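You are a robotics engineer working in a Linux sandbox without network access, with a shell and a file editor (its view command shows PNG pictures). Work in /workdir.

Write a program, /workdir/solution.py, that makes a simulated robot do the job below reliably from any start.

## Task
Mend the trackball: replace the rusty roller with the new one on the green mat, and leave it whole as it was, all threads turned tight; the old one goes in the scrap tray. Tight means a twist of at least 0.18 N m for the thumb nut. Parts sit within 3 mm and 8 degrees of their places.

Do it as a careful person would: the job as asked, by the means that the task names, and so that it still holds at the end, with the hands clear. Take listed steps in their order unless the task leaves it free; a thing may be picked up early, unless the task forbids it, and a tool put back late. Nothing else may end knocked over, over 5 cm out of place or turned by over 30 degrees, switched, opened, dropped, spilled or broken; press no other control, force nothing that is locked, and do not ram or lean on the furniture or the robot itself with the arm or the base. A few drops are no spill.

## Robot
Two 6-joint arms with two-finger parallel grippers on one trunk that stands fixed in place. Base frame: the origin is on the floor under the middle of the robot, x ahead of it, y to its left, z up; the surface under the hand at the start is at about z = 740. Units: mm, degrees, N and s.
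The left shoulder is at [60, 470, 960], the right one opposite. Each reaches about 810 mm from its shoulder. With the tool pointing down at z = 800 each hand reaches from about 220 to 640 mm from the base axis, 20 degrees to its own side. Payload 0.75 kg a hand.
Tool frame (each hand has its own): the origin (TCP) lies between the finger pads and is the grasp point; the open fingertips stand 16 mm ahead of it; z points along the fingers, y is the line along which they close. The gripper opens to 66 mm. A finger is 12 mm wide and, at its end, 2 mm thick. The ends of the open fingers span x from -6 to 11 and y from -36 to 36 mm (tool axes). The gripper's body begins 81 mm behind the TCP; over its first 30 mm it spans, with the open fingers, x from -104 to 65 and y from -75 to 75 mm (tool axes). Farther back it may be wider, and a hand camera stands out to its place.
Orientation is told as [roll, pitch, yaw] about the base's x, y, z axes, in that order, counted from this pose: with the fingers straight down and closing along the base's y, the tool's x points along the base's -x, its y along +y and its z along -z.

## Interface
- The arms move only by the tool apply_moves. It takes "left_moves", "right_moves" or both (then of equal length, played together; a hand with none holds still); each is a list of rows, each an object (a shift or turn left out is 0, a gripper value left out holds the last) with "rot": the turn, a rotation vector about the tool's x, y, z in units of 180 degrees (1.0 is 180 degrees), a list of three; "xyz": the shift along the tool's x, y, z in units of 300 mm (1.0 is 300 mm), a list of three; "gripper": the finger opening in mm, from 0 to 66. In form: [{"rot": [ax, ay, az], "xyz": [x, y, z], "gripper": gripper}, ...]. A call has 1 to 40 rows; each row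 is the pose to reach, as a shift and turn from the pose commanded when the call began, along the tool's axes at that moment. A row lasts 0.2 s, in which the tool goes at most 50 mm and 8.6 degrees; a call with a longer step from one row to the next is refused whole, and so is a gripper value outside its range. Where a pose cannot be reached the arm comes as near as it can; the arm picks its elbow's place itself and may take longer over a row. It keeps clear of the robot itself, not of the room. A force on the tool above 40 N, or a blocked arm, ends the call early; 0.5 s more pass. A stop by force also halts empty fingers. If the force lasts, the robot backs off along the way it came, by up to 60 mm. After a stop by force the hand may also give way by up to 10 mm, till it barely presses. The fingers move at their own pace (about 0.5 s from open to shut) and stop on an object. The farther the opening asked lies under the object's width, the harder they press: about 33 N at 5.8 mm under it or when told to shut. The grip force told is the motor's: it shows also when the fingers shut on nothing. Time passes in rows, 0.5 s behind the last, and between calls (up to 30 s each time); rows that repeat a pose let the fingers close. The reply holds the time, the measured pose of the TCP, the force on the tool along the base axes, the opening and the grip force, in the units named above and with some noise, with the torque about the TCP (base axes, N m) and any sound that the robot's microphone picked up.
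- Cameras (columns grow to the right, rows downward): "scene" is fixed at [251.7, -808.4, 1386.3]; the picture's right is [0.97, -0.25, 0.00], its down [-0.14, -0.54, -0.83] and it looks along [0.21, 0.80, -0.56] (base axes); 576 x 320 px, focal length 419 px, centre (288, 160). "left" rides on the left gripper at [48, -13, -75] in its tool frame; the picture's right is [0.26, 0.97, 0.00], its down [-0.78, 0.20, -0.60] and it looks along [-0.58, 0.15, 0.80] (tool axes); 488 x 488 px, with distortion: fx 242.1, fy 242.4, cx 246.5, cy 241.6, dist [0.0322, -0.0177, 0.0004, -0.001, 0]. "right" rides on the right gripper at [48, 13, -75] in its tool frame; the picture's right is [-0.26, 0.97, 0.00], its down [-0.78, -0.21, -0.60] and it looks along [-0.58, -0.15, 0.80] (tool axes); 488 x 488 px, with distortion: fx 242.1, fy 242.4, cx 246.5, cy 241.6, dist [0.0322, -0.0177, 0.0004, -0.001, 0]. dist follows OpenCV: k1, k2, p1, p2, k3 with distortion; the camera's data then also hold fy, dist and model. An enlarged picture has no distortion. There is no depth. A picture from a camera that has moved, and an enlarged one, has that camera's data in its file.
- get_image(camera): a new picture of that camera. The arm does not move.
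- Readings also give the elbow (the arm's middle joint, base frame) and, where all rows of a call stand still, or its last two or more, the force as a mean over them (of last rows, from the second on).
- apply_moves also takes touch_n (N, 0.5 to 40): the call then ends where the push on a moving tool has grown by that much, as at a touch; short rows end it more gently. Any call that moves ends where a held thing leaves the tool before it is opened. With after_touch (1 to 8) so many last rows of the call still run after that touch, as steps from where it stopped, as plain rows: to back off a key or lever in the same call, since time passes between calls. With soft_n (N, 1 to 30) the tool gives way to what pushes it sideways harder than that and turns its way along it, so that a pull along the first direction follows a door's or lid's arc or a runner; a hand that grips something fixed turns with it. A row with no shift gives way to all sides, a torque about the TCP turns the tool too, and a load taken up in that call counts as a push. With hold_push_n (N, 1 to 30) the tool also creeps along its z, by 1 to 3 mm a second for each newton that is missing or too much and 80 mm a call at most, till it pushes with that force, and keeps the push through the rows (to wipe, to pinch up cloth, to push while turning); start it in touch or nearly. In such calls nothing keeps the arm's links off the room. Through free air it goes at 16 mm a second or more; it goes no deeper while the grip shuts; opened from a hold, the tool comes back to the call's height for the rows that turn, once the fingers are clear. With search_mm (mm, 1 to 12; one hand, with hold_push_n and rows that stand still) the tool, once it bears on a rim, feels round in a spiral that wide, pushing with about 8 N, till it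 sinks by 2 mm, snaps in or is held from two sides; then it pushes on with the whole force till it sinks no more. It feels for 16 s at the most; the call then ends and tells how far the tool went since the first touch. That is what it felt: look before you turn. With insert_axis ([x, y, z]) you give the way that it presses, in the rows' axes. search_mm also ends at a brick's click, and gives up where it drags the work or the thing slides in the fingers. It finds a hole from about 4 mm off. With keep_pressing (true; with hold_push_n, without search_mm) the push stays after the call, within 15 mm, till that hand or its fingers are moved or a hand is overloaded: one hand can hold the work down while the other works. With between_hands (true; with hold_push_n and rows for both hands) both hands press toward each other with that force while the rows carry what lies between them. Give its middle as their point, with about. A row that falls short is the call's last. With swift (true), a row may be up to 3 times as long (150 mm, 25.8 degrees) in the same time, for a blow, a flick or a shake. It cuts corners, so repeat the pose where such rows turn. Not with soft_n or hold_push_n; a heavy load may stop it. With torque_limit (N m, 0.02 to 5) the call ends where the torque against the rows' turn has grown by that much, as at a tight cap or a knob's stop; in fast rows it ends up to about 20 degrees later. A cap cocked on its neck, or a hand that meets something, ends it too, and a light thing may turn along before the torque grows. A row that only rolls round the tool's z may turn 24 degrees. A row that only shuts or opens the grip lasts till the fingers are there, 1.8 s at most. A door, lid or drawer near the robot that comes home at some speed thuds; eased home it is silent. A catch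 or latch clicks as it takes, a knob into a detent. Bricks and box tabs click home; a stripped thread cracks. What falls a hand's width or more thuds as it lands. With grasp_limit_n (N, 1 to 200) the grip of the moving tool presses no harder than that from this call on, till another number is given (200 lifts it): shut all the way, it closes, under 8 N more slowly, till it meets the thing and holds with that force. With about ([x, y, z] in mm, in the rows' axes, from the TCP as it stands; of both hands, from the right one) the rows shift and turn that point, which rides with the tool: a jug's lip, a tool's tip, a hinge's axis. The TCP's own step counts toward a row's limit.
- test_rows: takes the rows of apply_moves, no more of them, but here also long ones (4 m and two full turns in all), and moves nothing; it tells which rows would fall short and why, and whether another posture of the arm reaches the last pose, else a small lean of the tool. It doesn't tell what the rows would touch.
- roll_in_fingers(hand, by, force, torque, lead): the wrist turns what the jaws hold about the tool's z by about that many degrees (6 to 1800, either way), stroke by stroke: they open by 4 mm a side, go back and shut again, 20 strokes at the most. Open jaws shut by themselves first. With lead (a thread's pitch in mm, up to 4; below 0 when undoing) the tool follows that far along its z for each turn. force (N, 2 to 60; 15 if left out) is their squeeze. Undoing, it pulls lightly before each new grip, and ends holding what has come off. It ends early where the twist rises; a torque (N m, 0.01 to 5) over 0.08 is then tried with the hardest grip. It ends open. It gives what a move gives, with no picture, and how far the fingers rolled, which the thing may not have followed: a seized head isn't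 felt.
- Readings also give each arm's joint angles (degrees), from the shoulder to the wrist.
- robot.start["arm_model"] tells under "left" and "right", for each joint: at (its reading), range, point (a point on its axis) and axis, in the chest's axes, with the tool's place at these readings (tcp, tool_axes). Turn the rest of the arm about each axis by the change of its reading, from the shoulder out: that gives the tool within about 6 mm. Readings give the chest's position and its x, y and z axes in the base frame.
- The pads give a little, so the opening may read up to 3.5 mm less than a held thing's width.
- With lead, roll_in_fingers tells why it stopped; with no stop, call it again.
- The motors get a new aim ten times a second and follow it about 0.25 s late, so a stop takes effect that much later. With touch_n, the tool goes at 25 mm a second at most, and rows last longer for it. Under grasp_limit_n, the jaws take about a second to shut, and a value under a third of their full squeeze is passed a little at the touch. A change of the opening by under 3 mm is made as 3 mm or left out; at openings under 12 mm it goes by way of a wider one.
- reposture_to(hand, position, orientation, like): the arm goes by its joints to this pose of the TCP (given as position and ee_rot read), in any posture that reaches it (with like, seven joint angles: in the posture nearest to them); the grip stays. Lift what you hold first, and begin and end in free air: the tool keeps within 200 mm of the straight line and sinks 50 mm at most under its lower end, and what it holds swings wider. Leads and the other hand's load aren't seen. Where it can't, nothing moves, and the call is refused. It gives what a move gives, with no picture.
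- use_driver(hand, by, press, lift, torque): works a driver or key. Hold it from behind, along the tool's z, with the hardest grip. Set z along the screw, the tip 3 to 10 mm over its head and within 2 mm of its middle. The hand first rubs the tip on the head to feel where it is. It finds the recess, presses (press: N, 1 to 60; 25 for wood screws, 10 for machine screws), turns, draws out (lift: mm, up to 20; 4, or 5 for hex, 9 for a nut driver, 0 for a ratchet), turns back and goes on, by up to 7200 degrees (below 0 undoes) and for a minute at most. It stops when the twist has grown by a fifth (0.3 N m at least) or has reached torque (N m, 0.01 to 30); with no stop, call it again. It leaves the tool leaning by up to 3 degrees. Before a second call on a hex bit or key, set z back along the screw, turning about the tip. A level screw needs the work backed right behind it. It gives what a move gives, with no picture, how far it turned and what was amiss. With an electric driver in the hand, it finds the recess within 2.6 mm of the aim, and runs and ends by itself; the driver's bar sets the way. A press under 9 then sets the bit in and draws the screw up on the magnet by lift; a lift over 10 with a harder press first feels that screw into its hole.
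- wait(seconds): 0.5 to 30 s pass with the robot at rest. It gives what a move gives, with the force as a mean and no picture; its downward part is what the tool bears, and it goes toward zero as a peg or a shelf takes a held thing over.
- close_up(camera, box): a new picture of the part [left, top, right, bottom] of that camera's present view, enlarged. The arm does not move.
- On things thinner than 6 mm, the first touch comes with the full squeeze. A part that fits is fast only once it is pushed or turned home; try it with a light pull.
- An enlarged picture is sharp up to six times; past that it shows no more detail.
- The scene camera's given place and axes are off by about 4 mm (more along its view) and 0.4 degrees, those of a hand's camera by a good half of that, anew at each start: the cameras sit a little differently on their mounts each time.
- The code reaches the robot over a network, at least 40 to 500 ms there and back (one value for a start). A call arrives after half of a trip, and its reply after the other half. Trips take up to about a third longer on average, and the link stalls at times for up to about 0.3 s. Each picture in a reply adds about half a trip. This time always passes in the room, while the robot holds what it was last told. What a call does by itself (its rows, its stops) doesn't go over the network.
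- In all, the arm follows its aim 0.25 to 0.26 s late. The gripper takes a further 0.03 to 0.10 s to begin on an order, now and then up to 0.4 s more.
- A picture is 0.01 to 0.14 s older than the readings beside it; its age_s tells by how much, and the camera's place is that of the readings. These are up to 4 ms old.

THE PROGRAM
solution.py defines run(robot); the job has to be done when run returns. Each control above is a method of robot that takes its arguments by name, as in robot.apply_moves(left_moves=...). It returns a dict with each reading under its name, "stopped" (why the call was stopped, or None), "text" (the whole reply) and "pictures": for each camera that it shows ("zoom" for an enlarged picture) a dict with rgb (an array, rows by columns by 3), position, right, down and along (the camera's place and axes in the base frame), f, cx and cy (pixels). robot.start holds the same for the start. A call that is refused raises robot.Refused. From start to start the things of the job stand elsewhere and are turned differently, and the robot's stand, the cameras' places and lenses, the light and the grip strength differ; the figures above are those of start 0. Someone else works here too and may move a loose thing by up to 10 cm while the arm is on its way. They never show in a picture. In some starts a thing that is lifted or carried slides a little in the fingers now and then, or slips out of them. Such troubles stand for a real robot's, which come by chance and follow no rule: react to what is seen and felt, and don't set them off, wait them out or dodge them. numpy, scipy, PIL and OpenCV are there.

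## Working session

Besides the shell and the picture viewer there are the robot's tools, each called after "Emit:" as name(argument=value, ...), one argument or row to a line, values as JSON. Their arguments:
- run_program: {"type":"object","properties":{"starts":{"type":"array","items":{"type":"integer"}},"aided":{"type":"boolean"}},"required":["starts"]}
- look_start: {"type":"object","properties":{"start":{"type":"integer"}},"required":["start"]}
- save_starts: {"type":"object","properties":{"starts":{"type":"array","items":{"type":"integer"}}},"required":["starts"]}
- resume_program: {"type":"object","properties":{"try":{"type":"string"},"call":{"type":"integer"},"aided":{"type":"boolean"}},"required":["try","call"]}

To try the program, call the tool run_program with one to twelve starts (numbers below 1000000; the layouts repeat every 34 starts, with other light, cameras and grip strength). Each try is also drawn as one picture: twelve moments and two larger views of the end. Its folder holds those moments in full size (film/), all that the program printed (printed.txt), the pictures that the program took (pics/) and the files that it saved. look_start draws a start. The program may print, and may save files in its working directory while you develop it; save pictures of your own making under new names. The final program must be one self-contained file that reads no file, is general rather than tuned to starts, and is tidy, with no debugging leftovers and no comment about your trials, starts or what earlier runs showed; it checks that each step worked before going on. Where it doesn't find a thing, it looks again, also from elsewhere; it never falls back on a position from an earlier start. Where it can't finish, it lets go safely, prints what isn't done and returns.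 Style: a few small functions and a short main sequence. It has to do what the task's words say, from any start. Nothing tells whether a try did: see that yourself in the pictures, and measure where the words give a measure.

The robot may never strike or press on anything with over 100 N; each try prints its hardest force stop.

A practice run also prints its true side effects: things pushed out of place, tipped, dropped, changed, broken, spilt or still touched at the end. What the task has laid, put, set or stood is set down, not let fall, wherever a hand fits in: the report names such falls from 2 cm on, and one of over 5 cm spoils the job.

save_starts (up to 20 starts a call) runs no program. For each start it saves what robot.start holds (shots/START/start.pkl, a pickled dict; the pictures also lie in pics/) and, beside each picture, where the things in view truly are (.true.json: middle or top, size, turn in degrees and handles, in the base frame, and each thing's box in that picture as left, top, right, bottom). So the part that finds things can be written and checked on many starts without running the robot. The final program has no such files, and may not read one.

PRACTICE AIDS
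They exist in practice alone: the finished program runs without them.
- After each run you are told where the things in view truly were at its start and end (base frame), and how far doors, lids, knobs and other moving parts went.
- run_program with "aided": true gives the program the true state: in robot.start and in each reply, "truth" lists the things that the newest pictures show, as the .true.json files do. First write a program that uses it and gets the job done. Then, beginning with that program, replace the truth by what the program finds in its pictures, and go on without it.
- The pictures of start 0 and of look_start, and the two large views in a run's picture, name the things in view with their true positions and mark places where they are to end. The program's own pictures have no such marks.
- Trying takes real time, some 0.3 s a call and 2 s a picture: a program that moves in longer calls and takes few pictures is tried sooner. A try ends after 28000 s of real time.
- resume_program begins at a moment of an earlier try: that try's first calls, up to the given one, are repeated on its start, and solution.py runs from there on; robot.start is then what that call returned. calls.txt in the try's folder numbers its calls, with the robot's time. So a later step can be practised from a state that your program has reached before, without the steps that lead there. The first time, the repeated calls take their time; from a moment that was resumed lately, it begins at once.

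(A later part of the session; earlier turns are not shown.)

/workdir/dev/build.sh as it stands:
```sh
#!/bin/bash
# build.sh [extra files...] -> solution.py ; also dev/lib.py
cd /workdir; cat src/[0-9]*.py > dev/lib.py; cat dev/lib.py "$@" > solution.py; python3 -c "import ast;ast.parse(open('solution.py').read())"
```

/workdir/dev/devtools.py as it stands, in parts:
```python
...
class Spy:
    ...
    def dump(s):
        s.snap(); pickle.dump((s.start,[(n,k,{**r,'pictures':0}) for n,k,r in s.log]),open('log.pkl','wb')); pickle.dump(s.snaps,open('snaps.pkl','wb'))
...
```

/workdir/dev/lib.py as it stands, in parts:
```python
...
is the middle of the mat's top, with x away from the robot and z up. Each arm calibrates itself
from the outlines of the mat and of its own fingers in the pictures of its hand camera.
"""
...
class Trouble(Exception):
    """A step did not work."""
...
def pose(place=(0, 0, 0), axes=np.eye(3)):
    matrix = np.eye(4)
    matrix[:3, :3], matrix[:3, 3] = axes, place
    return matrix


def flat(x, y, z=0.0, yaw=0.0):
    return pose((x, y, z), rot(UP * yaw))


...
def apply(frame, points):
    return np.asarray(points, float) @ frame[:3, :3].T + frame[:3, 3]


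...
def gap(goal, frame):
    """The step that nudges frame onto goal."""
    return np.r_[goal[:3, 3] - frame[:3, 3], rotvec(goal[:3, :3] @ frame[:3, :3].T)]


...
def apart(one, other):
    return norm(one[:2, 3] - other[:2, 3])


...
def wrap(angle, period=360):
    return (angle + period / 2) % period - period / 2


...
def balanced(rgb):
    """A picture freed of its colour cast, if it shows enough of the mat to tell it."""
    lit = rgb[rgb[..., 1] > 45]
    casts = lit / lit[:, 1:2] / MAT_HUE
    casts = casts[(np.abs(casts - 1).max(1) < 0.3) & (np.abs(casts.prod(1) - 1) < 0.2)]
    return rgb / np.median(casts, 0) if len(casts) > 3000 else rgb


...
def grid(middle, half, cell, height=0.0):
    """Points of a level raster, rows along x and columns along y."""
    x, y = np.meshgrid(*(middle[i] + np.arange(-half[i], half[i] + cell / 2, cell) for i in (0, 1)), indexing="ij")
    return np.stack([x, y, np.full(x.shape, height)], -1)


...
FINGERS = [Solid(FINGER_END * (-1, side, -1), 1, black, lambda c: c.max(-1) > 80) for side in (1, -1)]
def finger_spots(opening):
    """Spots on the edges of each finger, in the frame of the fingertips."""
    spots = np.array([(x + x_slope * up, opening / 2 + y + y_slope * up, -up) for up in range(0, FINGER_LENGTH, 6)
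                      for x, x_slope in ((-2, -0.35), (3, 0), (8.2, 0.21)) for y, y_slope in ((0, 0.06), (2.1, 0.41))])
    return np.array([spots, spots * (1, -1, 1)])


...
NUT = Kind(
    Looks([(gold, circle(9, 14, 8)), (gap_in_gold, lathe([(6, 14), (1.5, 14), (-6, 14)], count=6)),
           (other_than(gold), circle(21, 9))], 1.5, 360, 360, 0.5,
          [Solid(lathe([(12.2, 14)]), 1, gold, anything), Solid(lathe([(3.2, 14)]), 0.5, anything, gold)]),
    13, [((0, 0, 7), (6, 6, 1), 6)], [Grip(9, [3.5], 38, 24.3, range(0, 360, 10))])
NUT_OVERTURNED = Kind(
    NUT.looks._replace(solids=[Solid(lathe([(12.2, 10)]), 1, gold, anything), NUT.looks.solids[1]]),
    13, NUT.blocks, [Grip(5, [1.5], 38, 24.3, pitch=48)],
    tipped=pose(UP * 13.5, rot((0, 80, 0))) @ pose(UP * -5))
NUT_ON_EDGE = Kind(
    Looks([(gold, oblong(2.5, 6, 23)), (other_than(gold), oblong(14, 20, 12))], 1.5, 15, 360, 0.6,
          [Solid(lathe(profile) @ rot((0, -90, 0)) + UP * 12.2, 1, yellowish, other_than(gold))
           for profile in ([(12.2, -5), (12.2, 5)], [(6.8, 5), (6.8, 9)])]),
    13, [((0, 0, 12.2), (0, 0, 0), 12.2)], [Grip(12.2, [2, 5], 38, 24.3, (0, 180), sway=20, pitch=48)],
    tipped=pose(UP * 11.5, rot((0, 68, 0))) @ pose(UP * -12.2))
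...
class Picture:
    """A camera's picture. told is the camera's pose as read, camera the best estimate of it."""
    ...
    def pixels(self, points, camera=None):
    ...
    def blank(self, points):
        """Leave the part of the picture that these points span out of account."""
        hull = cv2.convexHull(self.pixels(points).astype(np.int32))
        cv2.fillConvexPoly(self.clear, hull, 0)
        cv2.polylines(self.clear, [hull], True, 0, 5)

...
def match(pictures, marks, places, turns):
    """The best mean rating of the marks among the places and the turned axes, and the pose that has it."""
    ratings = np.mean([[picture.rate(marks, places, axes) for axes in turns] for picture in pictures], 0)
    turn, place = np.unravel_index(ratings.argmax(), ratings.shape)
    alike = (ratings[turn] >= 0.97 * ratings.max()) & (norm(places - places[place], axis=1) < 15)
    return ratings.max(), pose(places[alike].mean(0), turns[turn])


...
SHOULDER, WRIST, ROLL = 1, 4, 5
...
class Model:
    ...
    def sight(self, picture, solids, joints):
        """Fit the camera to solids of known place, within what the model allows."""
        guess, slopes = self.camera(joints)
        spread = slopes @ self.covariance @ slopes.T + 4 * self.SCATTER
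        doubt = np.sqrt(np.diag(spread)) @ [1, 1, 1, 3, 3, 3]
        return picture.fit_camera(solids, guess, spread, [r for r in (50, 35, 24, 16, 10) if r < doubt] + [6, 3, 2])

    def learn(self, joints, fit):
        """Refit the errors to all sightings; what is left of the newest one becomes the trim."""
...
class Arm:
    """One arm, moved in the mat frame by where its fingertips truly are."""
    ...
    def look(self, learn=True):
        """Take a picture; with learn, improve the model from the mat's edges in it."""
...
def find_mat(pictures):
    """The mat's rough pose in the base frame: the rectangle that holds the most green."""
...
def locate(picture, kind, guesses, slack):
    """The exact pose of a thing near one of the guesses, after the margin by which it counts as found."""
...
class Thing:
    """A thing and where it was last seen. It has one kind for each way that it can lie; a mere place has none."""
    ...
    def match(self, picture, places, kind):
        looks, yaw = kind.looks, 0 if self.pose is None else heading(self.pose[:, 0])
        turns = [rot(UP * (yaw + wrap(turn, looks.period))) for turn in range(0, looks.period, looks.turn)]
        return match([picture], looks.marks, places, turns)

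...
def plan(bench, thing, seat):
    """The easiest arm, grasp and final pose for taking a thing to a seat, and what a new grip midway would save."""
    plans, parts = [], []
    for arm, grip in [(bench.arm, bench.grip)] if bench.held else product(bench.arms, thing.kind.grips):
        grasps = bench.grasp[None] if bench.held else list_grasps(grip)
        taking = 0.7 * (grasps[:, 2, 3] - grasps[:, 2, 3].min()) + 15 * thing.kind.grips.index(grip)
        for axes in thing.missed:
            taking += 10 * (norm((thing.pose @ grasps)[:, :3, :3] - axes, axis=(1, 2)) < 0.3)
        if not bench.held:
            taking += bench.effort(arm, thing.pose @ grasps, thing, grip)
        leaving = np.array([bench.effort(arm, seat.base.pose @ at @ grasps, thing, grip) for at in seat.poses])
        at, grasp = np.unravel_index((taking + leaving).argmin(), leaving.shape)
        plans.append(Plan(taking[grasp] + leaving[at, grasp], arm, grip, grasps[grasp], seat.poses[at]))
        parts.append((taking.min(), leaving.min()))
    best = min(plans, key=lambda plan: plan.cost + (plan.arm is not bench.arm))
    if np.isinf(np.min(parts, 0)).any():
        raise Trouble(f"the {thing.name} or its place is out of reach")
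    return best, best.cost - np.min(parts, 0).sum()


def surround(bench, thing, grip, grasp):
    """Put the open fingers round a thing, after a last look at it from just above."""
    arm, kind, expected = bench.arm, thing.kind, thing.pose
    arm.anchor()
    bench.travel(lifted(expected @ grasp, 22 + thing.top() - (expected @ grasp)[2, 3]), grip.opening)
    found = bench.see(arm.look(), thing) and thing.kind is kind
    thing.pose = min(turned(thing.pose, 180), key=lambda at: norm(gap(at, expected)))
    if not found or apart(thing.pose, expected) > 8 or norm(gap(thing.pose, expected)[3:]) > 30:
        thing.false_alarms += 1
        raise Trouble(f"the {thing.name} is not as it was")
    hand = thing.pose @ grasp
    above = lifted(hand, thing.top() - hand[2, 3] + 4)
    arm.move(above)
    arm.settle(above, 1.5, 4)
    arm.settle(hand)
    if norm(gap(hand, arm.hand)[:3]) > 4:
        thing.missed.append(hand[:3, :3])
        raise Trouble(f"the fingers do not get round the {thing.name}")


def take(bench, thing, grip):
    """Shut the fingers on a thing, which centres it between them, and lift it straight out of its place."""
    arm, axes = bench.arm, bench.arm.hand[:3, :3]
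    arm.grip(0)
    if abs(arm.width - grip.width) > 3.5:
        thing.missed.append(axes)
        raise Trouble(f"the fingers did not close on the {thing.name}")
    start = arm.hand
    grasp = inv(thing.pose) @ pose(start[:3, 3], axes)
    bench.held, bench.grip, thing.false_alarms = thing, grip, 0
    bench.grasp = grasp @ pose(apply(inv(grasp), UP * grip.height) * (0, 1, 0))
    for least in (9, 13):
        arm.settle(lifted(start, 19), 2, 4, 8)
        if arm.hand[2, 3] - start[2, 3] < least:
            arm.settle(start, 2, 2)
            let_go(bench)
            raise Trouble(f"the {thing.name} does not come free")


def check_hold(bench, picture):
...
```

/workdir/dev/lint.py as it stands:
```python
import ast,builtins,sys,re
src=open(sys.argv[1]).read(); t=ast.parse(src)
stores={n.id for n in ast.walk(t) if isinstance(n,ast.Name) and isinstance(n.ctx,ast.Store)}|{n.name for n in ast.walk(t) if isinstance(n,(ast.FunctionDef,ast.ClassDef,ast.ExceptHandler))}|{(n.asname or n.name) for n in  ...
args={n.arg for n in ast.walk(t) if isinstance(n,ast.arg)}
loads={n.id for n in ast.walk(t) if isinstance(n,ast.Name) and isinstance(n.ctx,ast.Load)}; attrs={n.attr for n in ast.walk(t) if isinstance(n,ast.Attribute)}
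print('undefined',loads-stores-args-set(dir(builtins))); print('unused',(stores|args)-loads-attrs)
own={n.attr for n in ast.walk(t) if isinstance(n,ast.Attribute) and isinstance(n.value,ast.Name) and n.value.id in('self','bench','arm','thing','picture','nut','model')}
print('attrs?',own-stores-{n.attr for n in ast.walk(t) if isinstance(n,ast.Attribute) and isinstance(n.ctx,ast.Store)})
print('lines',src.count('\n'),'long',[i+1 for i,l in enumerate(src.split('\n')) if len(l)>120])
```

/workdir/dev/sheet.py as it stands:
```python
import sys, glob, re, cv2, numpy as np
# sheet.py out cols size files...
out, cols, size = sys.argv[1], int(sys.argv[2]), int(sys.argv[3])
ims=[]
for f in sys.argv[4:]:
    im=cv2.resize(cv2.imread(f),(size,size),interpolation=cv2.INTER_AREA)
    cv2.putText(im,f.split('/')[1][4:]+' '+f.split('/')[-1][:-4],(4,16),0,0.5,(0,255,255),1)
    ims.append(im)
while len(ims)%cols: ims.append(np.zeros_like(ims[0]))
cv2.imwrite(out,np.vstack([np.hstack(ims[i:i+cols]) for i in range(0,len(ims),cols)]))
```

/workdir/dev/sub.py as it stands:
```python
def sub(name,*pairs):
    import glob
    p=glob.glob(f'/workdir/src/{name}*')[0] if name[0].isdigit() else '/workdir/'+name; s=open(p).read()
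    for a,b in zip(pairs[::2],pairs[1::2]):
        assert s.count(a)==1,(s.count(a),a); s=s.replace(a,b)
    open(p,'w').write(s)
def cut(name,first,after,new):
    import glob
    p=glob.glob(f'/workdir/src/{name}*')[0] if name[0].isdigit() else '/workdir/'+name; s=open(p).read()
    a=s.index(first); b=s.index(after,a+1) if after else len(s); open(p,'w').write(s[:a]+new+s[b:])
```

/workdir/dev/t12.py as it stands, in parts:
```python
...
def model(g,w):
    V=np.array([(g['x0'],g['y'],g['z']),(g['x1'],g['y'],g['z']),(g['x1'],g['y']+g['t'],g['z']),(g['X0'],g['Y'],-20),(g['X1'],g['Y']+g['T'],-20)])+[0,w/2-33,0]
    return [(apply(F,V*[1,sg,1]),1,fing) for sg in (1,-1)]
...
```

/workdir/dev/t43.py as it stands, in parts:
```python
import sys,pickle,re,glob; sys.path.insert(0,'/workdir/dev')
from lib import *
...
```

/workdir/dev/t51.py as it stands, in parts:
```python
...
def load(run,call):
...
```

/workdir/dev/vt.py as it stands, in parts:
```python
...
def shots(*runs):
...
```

```bash
cd /workdir; cat src/20_shapes.py; cat > dev/replay.py <<'EOF'
import sys, glob, json, pickle, cv2, numpy as np
sys.path.insert(0,'/workdir/dev')
from lib import *
np.set_printoptions(precision=2, suppress=True, linewidth=200)
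class Fake:
    def __init__(s,start): s.start=start
    def get_image(s,camera): return {'pictures':{camera:s.next}}
def data(f):
    d=json.load(open(f[:-4]+'.json')); d['rgb']=cv2.imread(f)[...,::-1].copy(); return d
def replay(run,start,widths={},skip=lambda n:False):
    st=pickle.load(open(f'/workdir/shots/{start}/start.pkl','rb')); r=Fake(st)
    fs=sorted([f for f in glob.glob(f'/workdir/runs/{run}/pics/*.png') if 'scene' not in f],key=lambda f:int(f.split('/')[-1].split('_')[0]))
    mat=find_mat(st['pictures']); arms={s:Arm(r,s,inv(mat)) for s in('left','right')}
    for a in arms.values(): a.model.learn(None,a.model.sight(Picture(st['pictures'][a.side]),FINGERS,None))
    out={}
    for f in fs:
        n,side=f.split('/')[-1][:-4].split('_'); n=int(n)
        if n==0 or skip(n): continue
        a=arms[side]; a.width=widths.get(n,66); r.next=data(f)
        try: out[n]=a.look()
        except Trouble: print('skip',n)
        a.joints[ROLL]=wrap(a.joints[ROLL])
    return out
EOF
ls runs/041_start129/pics/*.png | sort -t/ -k4 -n | head -165 | sed 's/.*pics.//;s/.png//;s/_left//' | tr '\n' ' '
```

```text
# ---------------------------------------------------------------- colours

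MAT_HUE = np.float32([0.7, 1, 0.84])


def green(c):
    return (c[..., 1] > 1.2 * c[..., 0] + 4) & (c[..., 1] > 45) & (c[..., 1] > 0.9 * c[..., 2])


def balanced(rgb):
    """A picture freed of its colour cast, if it shows enough of the mat to tell it."""
    lit = rgb[rgb[..., 1] > 45]
    casts = lit / lit[:, 1:2] / MAT_HUE
    casts = casts[(np.abs(casts - 1).max(1) < 0.3) & (np.abs(casts.prod(1) - 1) < 0.2)]
    return rgb / np.median(casts, 0) if len(casts) > 3000 else rgb


def grey(c):
    return (c.min(-1) > 0.62 * c.max(-1)) & (c[..., 0] > 45) & ~green(c)


def pale(c):
    return grey(c) & (c[..., 0] > 85)


def dark(c):
    return (c.max(-1) < 125) & ~green(c)


def black(c):
    return c.max(-1) < 70


def yellowish(c):
    return (c[..., 2] < 0.68 * c[..., 1]) & (c[..., 1] > 0.6 * c[..., 0]) & ~green(c)


def gold(c):
    return yellowish(c) & (c[..., 0] >= c[..., 1]) & ~black(c)


def red(c):
    return (c[..., 0] > 1.4 * c[..., 1]) & (c[..., 2] > 0.7 * c[..., 1]) & ~black(c)


def brown(c):
    r, g, b = np.moveaxis(c, -1, 0)
    return (r > 1.4 * g + 4) & (r < 200) & (g - b > 0.16 * (r - b))


def anything(c):
    return c[..., 0] >= 0


def other_than(test):
    return lambda c: test(c) < 0.5


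def dip(c):
    """How much darker, from 0 to 1, the middle third of the spots is than the other two thirds."""
    one, middle, two = np.split(c.mean(-1) + 5, 3, -1)
    return np.tanh(12 * np.maximum(0.98 - middle / np.minimum(one, two), 0))


def gap_in_gold(c):
    return dip(np.abs(c[..., :1] - c[..., 2:]))


# ---------------------------------------------------------------- shapes

# A convex solid, with tests for the colours just inside and outside its outline.
Solid = namedtuple("Solid", "corners spacing inside outside")


def lathe(profile, x=0.0, y=0.0, count=72):
    """Corners of an upright round solid with the given (radius, height) profile."""
    angle = (np.arange(count) + 0.5) * 2 * np.pi / count
    return np.vstack([np.c_[x + r * np.cos(angle), y + r * np.sin(angle), np.full(count, z)] for r, z in profile])


def slab(half_x, half_y, profile):
    """Corners of a box whose upright edges are rounded with the given profile."""
    corners = lathe(profile)
    corners[:, :2] += np.sign(corners[:, :2]) * ([half_x, half_y] - corners[:, 0].max())
    return corners


def circle(radius, height, count=12):
    return lathe([(radius, height)], count=count)


def oblong(half_x, half_y, height):
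    """Spots along the sides of a level rectangle."""
    shares = [(a, b) for a in (-1, 1) for b in (-0.75, -0.25, 0.25, 0.75)]
    return np.array([(a * half_x, b * half_y, height) for a, b in shares + [share[::-1] for share in shares]])


def arcs(radius, stations, span, count):
    """Spots across the top of a roller that lies along x."""
    angles = np.radians(np.linspace(-span, span, count))
    return np.array([(x, radius * np.sin(a), 6.5 + radius * np.cos(a)) for x in stations for a in angles])


def grid(middle, half, cell, height=0.0):
    """Points of a level raster, rows along x and columns along y."""
    x, y = np.meshgrid(*(middle[i] + np.arange(-half[i], half[i] + cell / 2, cell) for i in (0, 1)), indexing="ij")
    return np.stack([x, y, np.full(x.shape, height)], -1)


def box_distance(points, half):
    """How far points lie outside a box about the origin; below zero inside it."""
    beyond = np.abs(points[..., :len(half)]) - half
    return norm(np.maximum(beyond, 0), axis=-1) + np.minimum(beyond.max(-1), 0)


000 000_right 000_scene 001 002_right 008 011 013 016 018 021 023 026 030_right 032_right 035_right 038_right 040_right 043_right 045_right 048_right 052 056_right 059_right 061_right 065_right 069 073_right 075_right 079_right 082_right 086_right 091 093 096 109 114 116 122 124 127 130 133 138 147 150 152 162 164 166 168 172 204 207 209 213 223 226 229 231 235 239 243 246 253 255 258 261 263 265 268 272 274 276 278 280 282 290 292 294 296 298 301 327 330 332 334 336 338 341 344 347 349 351 355 388 391 394 398 439 441 444_right 448 450 452 454 458 493_right 510_right 512_right 526_right 528_right 532_right 535 538 540 542 546 563 565 587 589 591 594 597 600 625 627 640 642 644 648 667 670 692 694 696 698 700 702 705 724 726 742 744 747 761 764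 766 768 770 772 776 778 780 789 800 812 825 840 854 861 867 880 882 
```

```bash
cd /workdir; cat > dev/t90.py <<'EOF'
from replay import *
close=[900,925,951,979,1005,1032,1060,1085,1112,1138]
P=replay('041_start129',129,{n:38 for n in close},skip=lambda n:86<n<880)
pickle.dump({n:p for n,p in P.items() if n>=880},open('/tmp/p129.pkl','wb'))
for n in [893,918,944]+close:
    p=P[n]; t=Thing('n',[NUT],flat(5,-100,0)); row=[]
    for name,kind in (('up',NUT),('over',NUT_OVERTURNED),('edge',NUT_ON_EDGE)):
        r,g=t.match(p,grid(t.pose[:,3],(24,24),kind.looks.cell,0).reshape(-1,3),kind)
        m,at=locate(p,kind,[g,t.pose],(5,5,.4,.1,.1,4)); row.append(f'{name} r{r:.2f} m{m:.2f} {at[:3,3]}')
    print(n,*row,sep=' | ')
p=P[900]; px=p.pixels(np.array([5,-100,10.])).astype(int); print(px)
print(p.rgb[219,225:280:3].astype(int).tolist())
EOF
PYTHONPATH=dev python3 dev/t90.py
```

```text
Traceback (most recent call last):
  File "/workdir/dev/t90.py", line 1, in <module>
    from replay import *
  File "/workdir/dev/replay.py", line 1, in <module>
    import sys, glob, json, pickle, cv2, numpy as np
ModuleNotFoundError: No module named 'cv2'
```

```bash
cd /workdir; echo "PP=$PYTHONPATH"; python3 dev/t90.py
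```

```text
893 | up r1.00 m0.16 [   4.7  -100.24   -0.23] | over r1.00 m0.55 [   5.57 -100.99   -0.53] | edge r0.94 m-0.05 [  4.87 -99.09  -0.09]
918 | up r1.00 m0.16 [   4.58 -100.1    -0.23] | over r1.00 m0.56 [   5.39 -100.73   -0.49] | edge r0.94 m-0.09 [  5.   -99.45  -0.16]
944 | up r1.00 m0.16 [   4.73 -100.25   -0.26] | over r1.00 m0.56 [   5.54 -100.98   -0.49] | edge r0.94 m-0.04 [  5.02 -99.36  -0.2 ]
900 | up r0.34 m-0.20 [   5.25 -100.56   -0.  ] | over r0.34 m-0.18 [  6.11 -99.9    0.01] | edge r0.73 m-0.13 [  11.7  -105.14    0.  ]
925 | up r0.33 m-0.20 [   5.51 -100.45   -0.01] | over r0.33 m-0.19 [  6.38 -99.75   0.  ] | edge r0.80 m-0.20 [  5.91 -99.67   0.01]
951 | up r0.42 m-0.14 [   5.27 -100.57   -0.03] | over r0.42 m-0.14 [  6.1  -99.92   0.01] | edge r0.88 m-0.18 [  5.62 -99.83   0.03]
979 | up r0.25 m-0.22 [   5.32 -100.49   -0.  ] | over r0.25 m-0.21 [  6.12 -99.83   0.  ] | edge r0.72 m-0.20 [  5.5  -99.79   0.05]
1005 | up r0.32 m-0.21 [   5.13 -100.56   -0.  ] | over r0.32 m-0.20 [  5.96 -99.9    0.  ] | edge r0.70 m-0.18 [  5.8  -99.9   -0.05]
1032 | up r0.23 m-0.32 [  11.26 -117.43    0.  ] | over r0.23 m-0.32 [  12.46 -116.96    0.01] | edge r0.49 m-0.23 [  5.52 -99.79   0.06]
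1060 | up r0.50 m-0.12 [   5.15 -100.55   -0.06] | over r0.50 m-0.10 [  6.04 -99.97  -0.  ] | edge r0.93 m-0.16 [  5.6  -99.85   0.01]
1085 | up r0.40 m-0.21 [   5.21 -100.34   -0.  ] | over r0.40 m-0.20 [  6.09 -99.67   0.  ] | edge r0.75 m-0.18 [  5.77 -99.64  -0.01]
1112 | up r0.50 m-0.11 [   5.   -100.48   -0.07] | over r0.50 m-0.09 [  5.85 -99.91   0.01] | edge r0.90 m-0.18 [  5.55 -99.86   0.01]
1138 | up r0.28 m-0.26 [   5.15 -100.56   -0.  ] | over r0.28 m-0.26 [  5.93 -99.93   0.  ] | edge r0.62 m-0.20 [   8.45 -106.      0.03]
[250 220]
[[67, 75, 60], [195, 201, 144], [242, 255, 183], [242, 255, 177], [242, 255, 185], [242, 255, 181], [198, 197, 127], [61, 46, 15], [53, 37, 19], [55, 38, 21], [132, 126, 69], [242, 255, 163], [242, 254, 154], [203, 178, 58], [242, 233, 98], [242, 247, 117], [242, 245, 133], [58, 53, 28], [52, 64, 54]]
```

```bash
cd /workdir; R=runs/041_start129/pics; python3 dev/sheet.py view/s129.png 6 300 $(for n in 209 213 246 255 258 261 263 265 268 272 274 276 278 280 282 290 292 294 296 298 301 327 330 332 334 336 338 341 344 347; do echo $R/${n}_left.png; done)
```

```text
(no output)
```

View /workdir/view/s129.png

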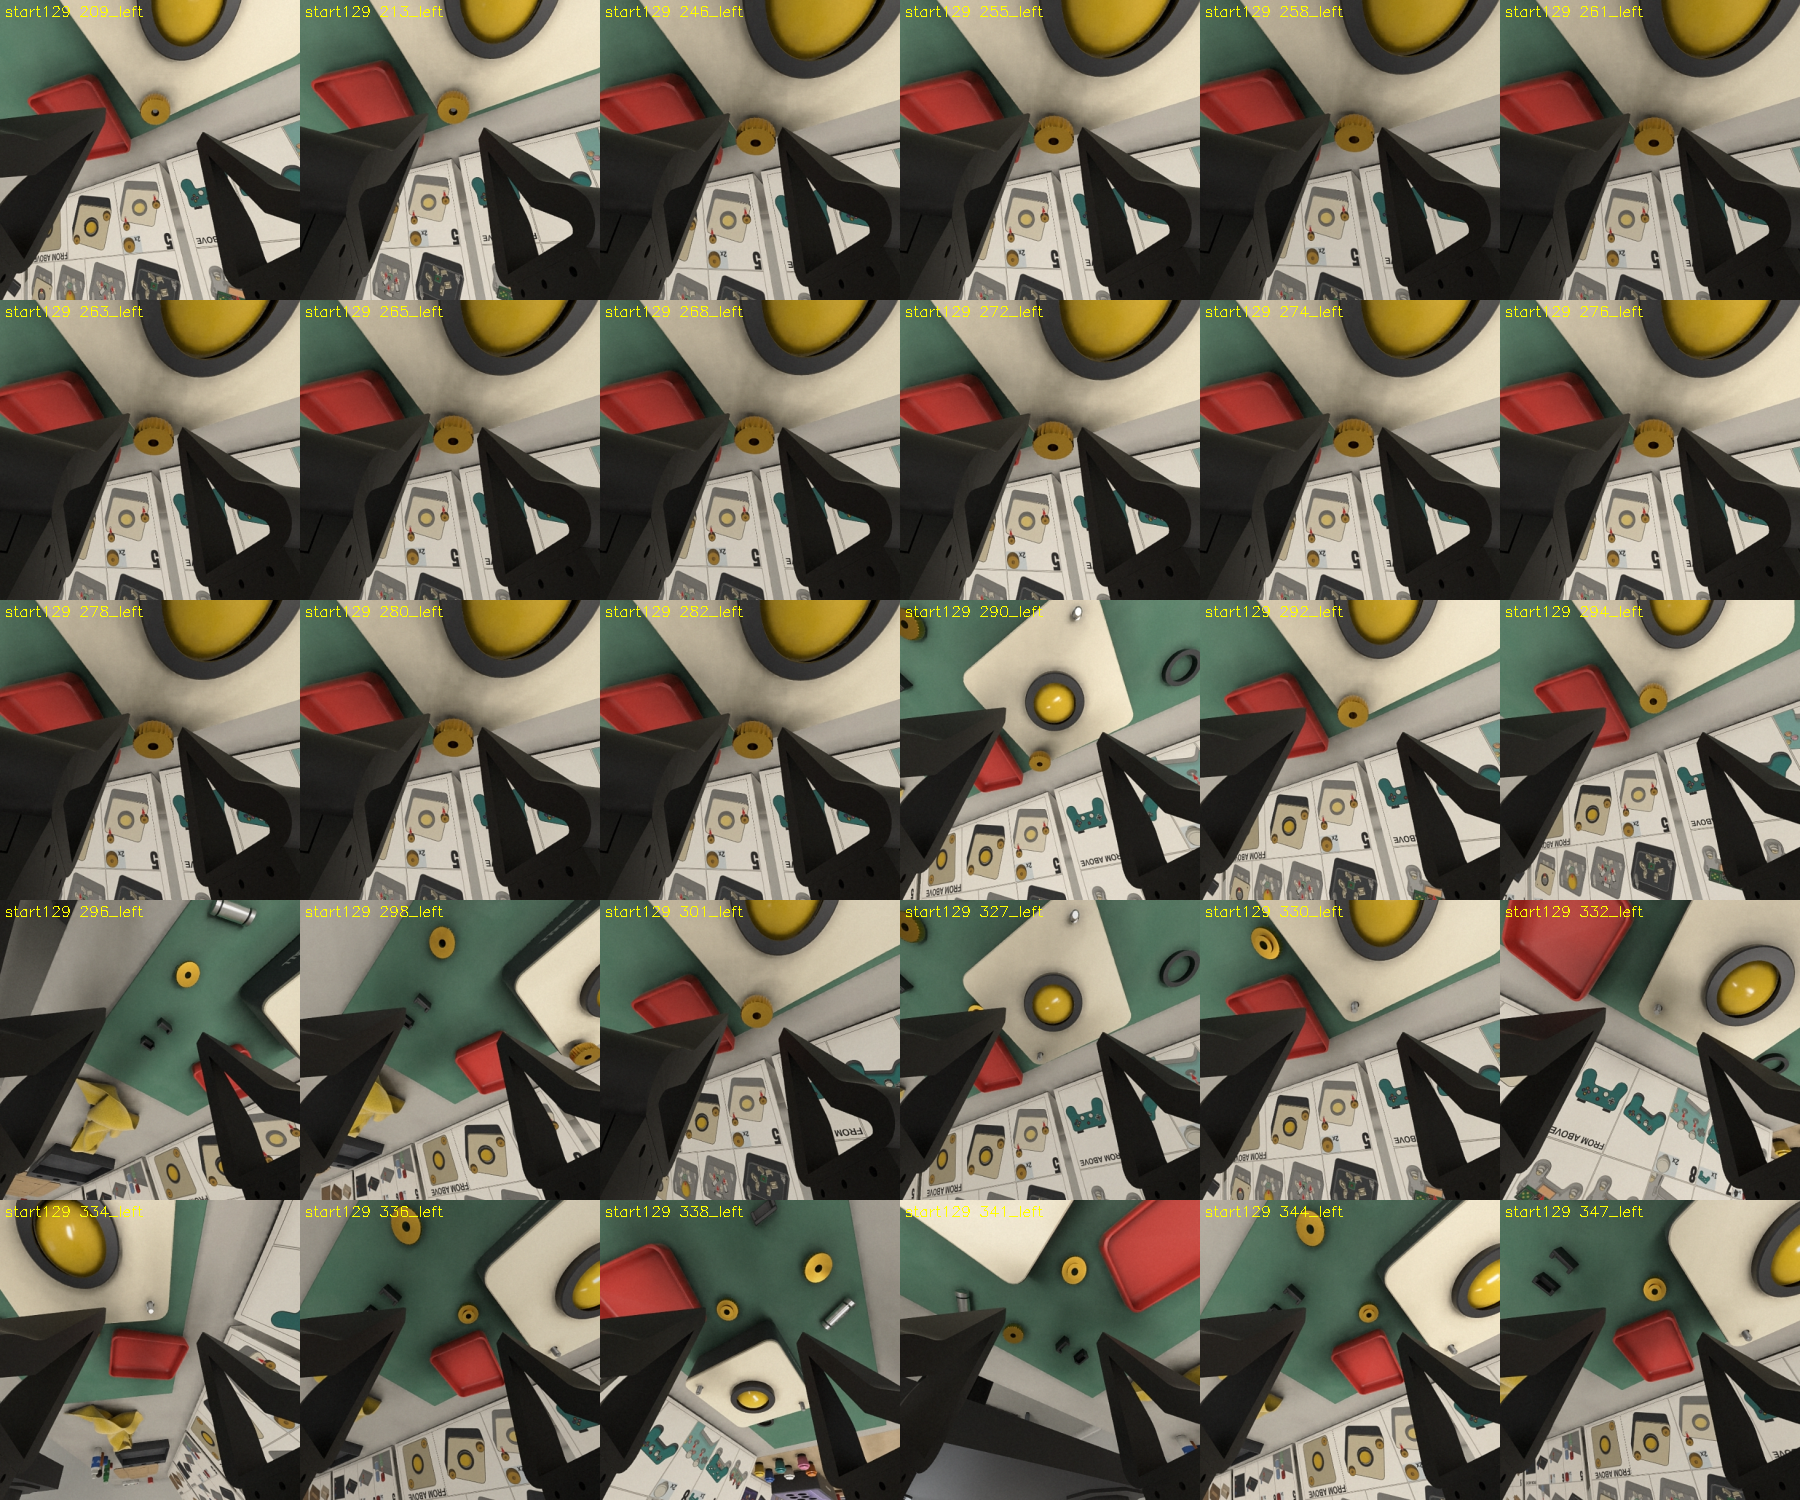

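```bash
cd /workdir; diff -r src src_v5 && echo unchanged; cat > dev/ed1.py <<'EOF'
from sub import *
sub('20','''    """A picture freed of its colour cast, if it shows enough of the mat to tell it."""''',
'''    """A picture freed of its colour cast, if it shows enough of the mat to tell it. Glare keeps its hue."""''',
'''    return rgb / np.median(casts, 0) if len(casts) > 3000 else rgb
''','''    if len(casts) < 3000:
        return rgb
    cast = np.median(casts, 0)
    return np.minimum(rgb / cast, 250 / float(cast.max()))
''')
sub('70','''        thing.false_alarms += 1
''','''        thing.false_alarms += 1
        thing.missed.append((expected @ grasp)[:3, :3])
''','''            taking += 10 * (norm((thing.pose @ grasps)[:, :3, :3] - axes, axis=(1, 2)) < 0.3)
''','''            change = norm((thing.pose @ grasps)[:, :3, :3] - axes, axis=(1, 2))
            taking += 7 * (change < 0.3) + 3 * (change < 0.9)
''')
EOF
python3 dev/ed1.py; dev/build.sh; diff -r src src_v5; python3 dev/t90.py
```

```text
unchanged
diff -r src/20_shapes.py src_v5/20_shapes.py
11c11
<     """A picture freed of its colour cast, if it shows enough of the mat to tell it. Glare keeps its hue."""
---
>     """A picture freed of its colour cast, if it shows enough of the mat to tell it."""
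15,18c15
<     if len(casts) < 3000:
<         return rgb
<     cast = np.median(casts, 0)
<     return np.minimum(rgb / cast, 250 / float(cast.max()))
---
>     return rgb / np.median(casts, 0) if len(casts) > 3000 else rgb
diff -r src/70_handle.py src_v5/70_handle.py
32,33c32
<             change = norm((thing.pose @ grasps)[:, :3, :3] - axes, axis=(1, 2))
<             taking += 7 * (change < 0.3) + 3 * (change < 0.9)
---
>             taking += 10 * (norm((thing.pose @ grasps)[:, :3, :3] - axes, axis=(1, 2)) < 0.3)
55d53
<         thing.missed.append((expected @ grasp)[:3, :3])
893 | up r1.00 m0.16 [   4.7  -100.24   -0.23] | over r1.00 m0.55 [   5.57 -100.99   -0.53] | edge r0.94 m-0.05 [  4.87 -99.09  -0.09]
918 | up r1.00 m0.16 [   4.58 -100.1    -0.23] | over r1.00 m0.56 [   5.38 -100.73   -0.49] | edge r0.94 m-0.09 [  4.99 -99.45  -0.16]
944 | up r1.00 m0.16 [   4.73 -100.25   -0.26] | over r1.00 m0.56 [   5.54 -100.98   -0.49] | edge r0.94 m-0.04 [  5.03 -99.36  -0.2 ]
900 | up r0.51 m-0.00 [   5.3  -100.53   -0.22] | over r0.51 m0.12 [  6.16 -99.95   0.04] | edge r1.00 m-0.20 [  5.75 -99.85  -0.  ]
925 | up r0.50 m-0.02 [   5.55 -100.39   -0.2 ] | over r0.50 m0.12 [  6.4  -99.78   0.05] | edge r0.99 m-0.22 [  5.77 -99.69   0.06]
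951 | up r0.62 m-0.01 [   5.33 -100.52   -0.2 ] | over r0.62 m0.14 [  6.19 -99.92  -0.04] | edge r0.97 m-0.20 [  5.58 -99.78   0.08]
979 | up r0.43 m-0.04 [   5.36 -100.48   -0.18] | over r0.43 m0.06 [  6.17 -99.9    0.01] | edge r0.97 m-0.23 [  5.57 -99.69   0.07]
1005 | up r0.50 m-0.02 [   5.16 -100.53   -0.19] | over r0.50 m0.08 [  6.01 -99.9    0.02] | edge r0.97 m-0.22 [  5.58 -99.89   0.02]
1032 | up r0.33 m-0.09 [   5.19 -100.53   -0.1 ] | over r0.33 m-0.05 [  5.98 -99.88   0.05] | edge r0.97 m-0.22 [  11.01 -104.71   -0.04]
1060 | up r0.62 m0.01 [   5.24 -100.46   -0.22] | over r0.62 m0.17 [  6.12 -99.98  -0.03] | edge r0.97 m-0.16 [  5.7  -99.84  -0.03]
1085 | up r0.51 m0.00 [   5.25 -100.32   -0.19] | over r0.51 m0.11 [  6.14 -99.71   0.05] | edge r0.97 m-0.20 [  5.72 -99.69   0.06]
1112 | up r0.62 m0.01 [   5.07 -100.44   -0.22] | over r0.62 m0.18 [  5.93 -99.92  -0.02] | edge r0.97 m-0.17 [  5.71 -99.9   -0.02]
1138 | up r0.38 m-0.03 [   5.19 -100.59   -0.17] | over r0.38 m0.04 [   5.97 -100.01    0.09] | edge r0.97 m-0.21 [  11.   -104.37   -0.11]
[250 220]
[[67, 75, 60], [195, 201, 144], [237, 237, 183], [237, 237, 177], [237, 237, 185], [237, 237, 181], [198, 197, 127], [61, 46, 15], [53, 37, 19], [55, 38, 21], [132, 126, 69], [237, 237, 163], [237, 237, 154], [203, 178, 58], [237, 233, 98], [237, 237, 117], [237, 237, 133], [58, 53, 28], [52, 64, 54]]
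```

```bash
cd /workdir; cp src_v5/70_handle.py src/70_handle.py; cat > dev/ed2.py <<'EOF'
from sub import *
sub('70','''    """Put the open fingers round a thing, after a last look at it from just above."""''',
'''    """Put the open fingers round a thing, after a last look at it from just above.

    A hand pose that fails, or from which the thing repeatedly does not show, is avoided on the next try.
    """''','''        thing.false_alarms += 1
''','''        if thing.false_alarms:
            thing.missed.append((expected @ grasp)[:3, :3])
        thing.false_alarms += 1
''','''            raise Trouble(f"the {thing.name} does not come free")
''','''            raise Trouble(f"the {thing.name} does not come free")
    thing.missed.clear()
''')
EOF
python3 dev/ed2.py; dev/build.sh; diff solution.py final_v5.py; python3 dev/lint.py solution.py
cat > dev/t91.py <<'EOF'
# old against new colour balance on recorded pictures: margins and poses of cover, nuts, ball, case
import sys, importlib.util
from replay import *
import lib
spec=importlib.util.spec_from_file_location('old','/workdir/final_v5.py'); old=importlib.util.module_from_spec(spec); spec.loader.exec_module(old)
run=sys.argv[1]
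S=pickle.load(open(f'/workdir/runs/{run}/shots.pkl','rb'))
fs=sorted([f for f in glob.glob(f'/workdir/runs/{run}/pics/*.png') if 'scene' not in f and '/000_' not in f],key=lambda f:int(f.split('/')[-1].split('_')[0]))
snaps=pickle.load(open(f'/workdir/runs/{run}/snaps.pkl','rb'))
assert len(fs)==len(S),(len(fs),len(S))
res={}
for f,s in list(zip(fs,S))[20::2]:
    d=data(f); p=Picture(d); q=Picture(d); q.rgb=old.balanced(d['rgb'].astype(np.float32))
    if (p.rgb!=q.rgb).any(-1).mean()<0.003 or s[0] not in snaps: continue
    for x in (p,q):
        x.camera=s[3]
        for finger in finger_spots(s[5]): x.blank(apply(s[4],finger))
    for t in snaps[s[0]][0]['things']:
        kind=getattr(lib,t['kind'])
        if t['pose'] is None or kind.looks is None or t['name']=='sound roller' or apart(t['pose'],s[4])>45: continue
        a,b=(locate(x,kind,[t['pose']],(5,5,.4,.1,.1,4)) for x in (q,p))
        if max(a[0],b[0])>0: res.setdefault(t['kind'],[]).append((a[0],b[0],norm(gap(a[1],b[1])[:3])))
print(run,*[f"{k} n{len(v)} dm[{min(b-a for a,b,_ in v):.2f},{max(b-a for a,b,_ in v):.2f}] lost{sum(b<=0 for a,b,_ in v)} won{sum(a<=0 for a,b,_ in v)} d{max(e[2] for e in v):.2f};" for k,v in res.items()])
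EOF
nproc; ls runs | grep ^040 | OMP_NUM_THREADS=1 timeout 400 xargs -P 4 -n 1 python3 dev/t91.py
```

```text
115c115
<     """A picture freed of its colour cast, if it shows enough of the mat to tell it. Glare keeps its hue."""
---
>     """A picture freed of its colour cast, if it shows enough of the mat to tell it."""
119,122c119
<     if len(casts) < 3000:
<         return rgb
<     cast = np.median(casts, 0)
<     return np.minimum(rgb / cast, 250 / float(cast.max()))
---
>     return rgb / np.median(casts, 0) if len(casts) > 3000 else rgb
1094,1097c1091
<     """Put the open fingers round a thing, after a last look at it from just above.
< 
<     A hand pose that fails, or from which the thing repeatedly does not show, is avoided on the next try.
<     """
---
>     """Put the open fingers round a thing, after a last look at it from just above."""
1104,1105d1097
<         if thing.false_alarms:
<             thing.missed.append((expected @ grasp)[:3, :3])
1135d1126
<     thing.missed.clear()
undefined set()
unused {'_', '__init__', 'run'}
attrs? set()
lines 1440 long []
2
040_start72 NUT n12 dm[-0.00,0.00] lost0 won0 d0.00; COVER n3 dm[0.00,0.00] lost0 won0 d0.01; CASE n3 dm[-0.00,0.00] lost0 won0 d0.01; RUSTY_ROLLER n1 dm[0.00,0.00] lost0 won0 d0.00; STEEL_ROLLER n8 dm[0.00,0.00] lost0 won0 d0.00;
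040_start75 NUT n37 dm[0.00,0.00] lost0 won0 d0.00; COVER n11 dm[-0.00,0.00] lost0 won0 d0.04; CASE n8 dm[-0.00,0.00] lost0 won0 d0.03; RUSTY_ROLLER n4 dm[0.00,0.00] lost0 won0 d0.00; STEEL_ROLLER n6 dm[-0.00,0.00] lost0 won0 d0.00; BALL n2 dm[0.00,0.00] lost0 won0 d0.00;
040_start109 STEEL_ROLLER n7 dm[-0.01,0.00] lost0 won0 d0.13; CRADLE n1 dm[0.00,0.00] lost0 won0 d0.00; NUT n37 dm[0.00,0.00] lost0 won0 d0.04; COVER n10 dm[-0.00,0.01] lost0 won0 d0.03; CASE n16 dm[-0.00,0.00] lost0 won0 d0.04; RING n1 dm[0.00,0.00] lost0 won0 d0.00; BALL n4 dm[0.00,0.00] lost0 won0 d0.00; RUSTY_ROLLER n3 dm[0.00,0.00] lost0 won0 d0.00; TRAY n1 dm[0.00,0.00] lost0 won0 d0.00;
040_start112 STEEL_ROLLER n7 dm[-0.01,0.00] lost0 won0 d0.00; CRADLE n5 dm[0.00,0.00] lost0 won0 d0.00; NUT n55 dm[0.00,0.37] lost0 won0 d0.04; COVER n10 dm[-0.00,0.00] lost0 won0 d0.09; CASE n14 dm[-0.01,0.00] lost0 won0 d0.05; BALL n3 dm[-0.00,0.00] lost0 won0 d0.00; RUSTY_ROLLER n3 dm[0.00,0.00] lost0 won0 d0.00; TRAY n2 dm[0.00,0.00] lost0 won0 d0.00;
040_start78 CRADLE n1 dm[0.00,0.00] lost0 won0 d0.00; COVER n1 dm[-0.00,-0.00] lost0 won0 d0.00; CASE n3 dm[-0.00,0.00] lost0 won0 d0.00; NUT n5 dm[0.00,0.00] lost0 won0 d0.01; RUSTY_ROLLER n1 dm[0.00,0.00] lost0 won0 d0.00; STEEL_ROLLER n2 dm[-0.00,0.00] lost0 won0 d0.00;
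040_start91 CRADLE n1 dm[0.00,0.00] lost0 won0 d0.00; COVER n3 dm[-0.00,0.00] lost0 won0 d0.00; NUT n3 dm[0.00,0.00] lost0 won0 d0.00; CASE n2 dm[0.00,0.00] lost0 won0 d0.00; RUSTY_ROLLER n1 dm[0.00,0.00] lost0 won0 d0.00; BALL n1 dm[0.00,0.00] lost0 won0 d0.00; STEEL_ROLLER n1 dm[-0.00,-0.00] lost0 won0 d0.00;
040_start79 STEEL_ROLLER n7 dm[-0.00,0.00] lost0 won0 d0.00; CRADLE n1 dm[0.00,0.00] lost0 won0 d0.00; NUT n31 dm[0.00,0.01] lost0 won0 d0.13; CASE n6 dm[-0.00,0.00] lost0 won0 d0.00; RUSTY_ROLLER n3 dm[0.00,0.00] lost0 won0 d0.00; TRAY n2 dm[0.00,0.00] lost0 won0 d0.00; BALL n1 dm[0.00,0.00] lost0 won0 d0.00; COVER n3 dm[-0.00,0.00] lost0 won0 d0.00;
040_start83 STEEL_ROLLER n6 dm[-0.00,0.00] lost0 won0 d0.12; NUT n21 dm[-0.00,0.01] lost0 won0 d0.06; COVER n4 dm[-0.00,0.00] lost0 won0 d0.04; CASE n4 dm[-0.00,0.00] lost0 won0 d0.00; TRAY n1 dm[0.00,0.00] lost0 won0 d0.00; BALL n1 dm[0.00,0.00] lost0 won0 d0.00;
040_start92 STEEL_ROLLER n6 dm[-0.02,0.00] lost0 won0 d0.25; NUT n36 dm[0.00,0.00] lost0 won0 d0.00; COVER n9 dm[-0.00,0.00] lost0 won0 d0.05; CASE n7 dm[0.00,0.00] lost0 won0 d0.00; BALL n3 dm[0.00,0.00] lost0 won0 d0.00; TRAY n4 dm[0.00,0.00] lost0 won0 d0.00; RUSTY_ROLLER n4 dm[0.00,0.00] lost0 won0 d0.00;
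040_start93 STEEL_ROLLER n7 dm[-0.02,0.00] lost0 won0 d0.40; NUT n53 dm[0.00,0.00] lost0 won0 d0.01; COVER n6 dm[-0.00,0.00] lost0 won0 d0.03; CASE n9 dm[0.00,0.00] lost0 won0 d0.03; BALL n5 dm[-0.00,0.00] lost0 won0 d0.04; RUSTY_ROLLER n2 dm[0.00,0.00] lost0 won0 d0.00;
040_start96 STEEL_ROLLER n7 dm[-0.01,0.00] lost0 won0 d0.00; COVER n6 dm[-0.00,0.00] lost0 won0 d0.08; NUT n35 dm[-0.00,0.29] lost0 won0 d0.20; CASE n8 dm[-0.00,0.00] lost0 won0 d0.00; BALL n5 dm[-0.00,0.00] lost0 won0 d0.05; TRAY n3 dm[0.00,0.00] lost0 won0 d0.00; RUSTY_ROLLER n3 dm[0.00,0.00] lost0 won0 d0.00;
040_start94 CRADLE n1 dm[0.00,0.00] lost0 won0 d0.00; NUT n61 dm[-0.00,0.00] lost0 won0 d0.00; COVER n9 dm[-0.00,0.00] lost0 won0 d0.02; CASE n12 dm[-0.00,0.00] lost0 won0 d0.03; RING n1 dm[0.00,0.00] lost0 won0 d0.00; BALL n4 dm[0.00,0.01] lost0 won0 d0.00; RUSTY_ROLLER n4 dm[0.00,0.00] lost0 won0 d0.00; TRAY n1 dm[0.00,0.00] lost0 won0 d0.00; STEEL_ROLLER n4 dm[-0.01,-0.00] lost0 won0 d0.00;
```

```bash
cd /workdir; cp solution.py final_v6.py; rm -rf src_v6; cp -r src src_v6
```

```text
(no output)
```

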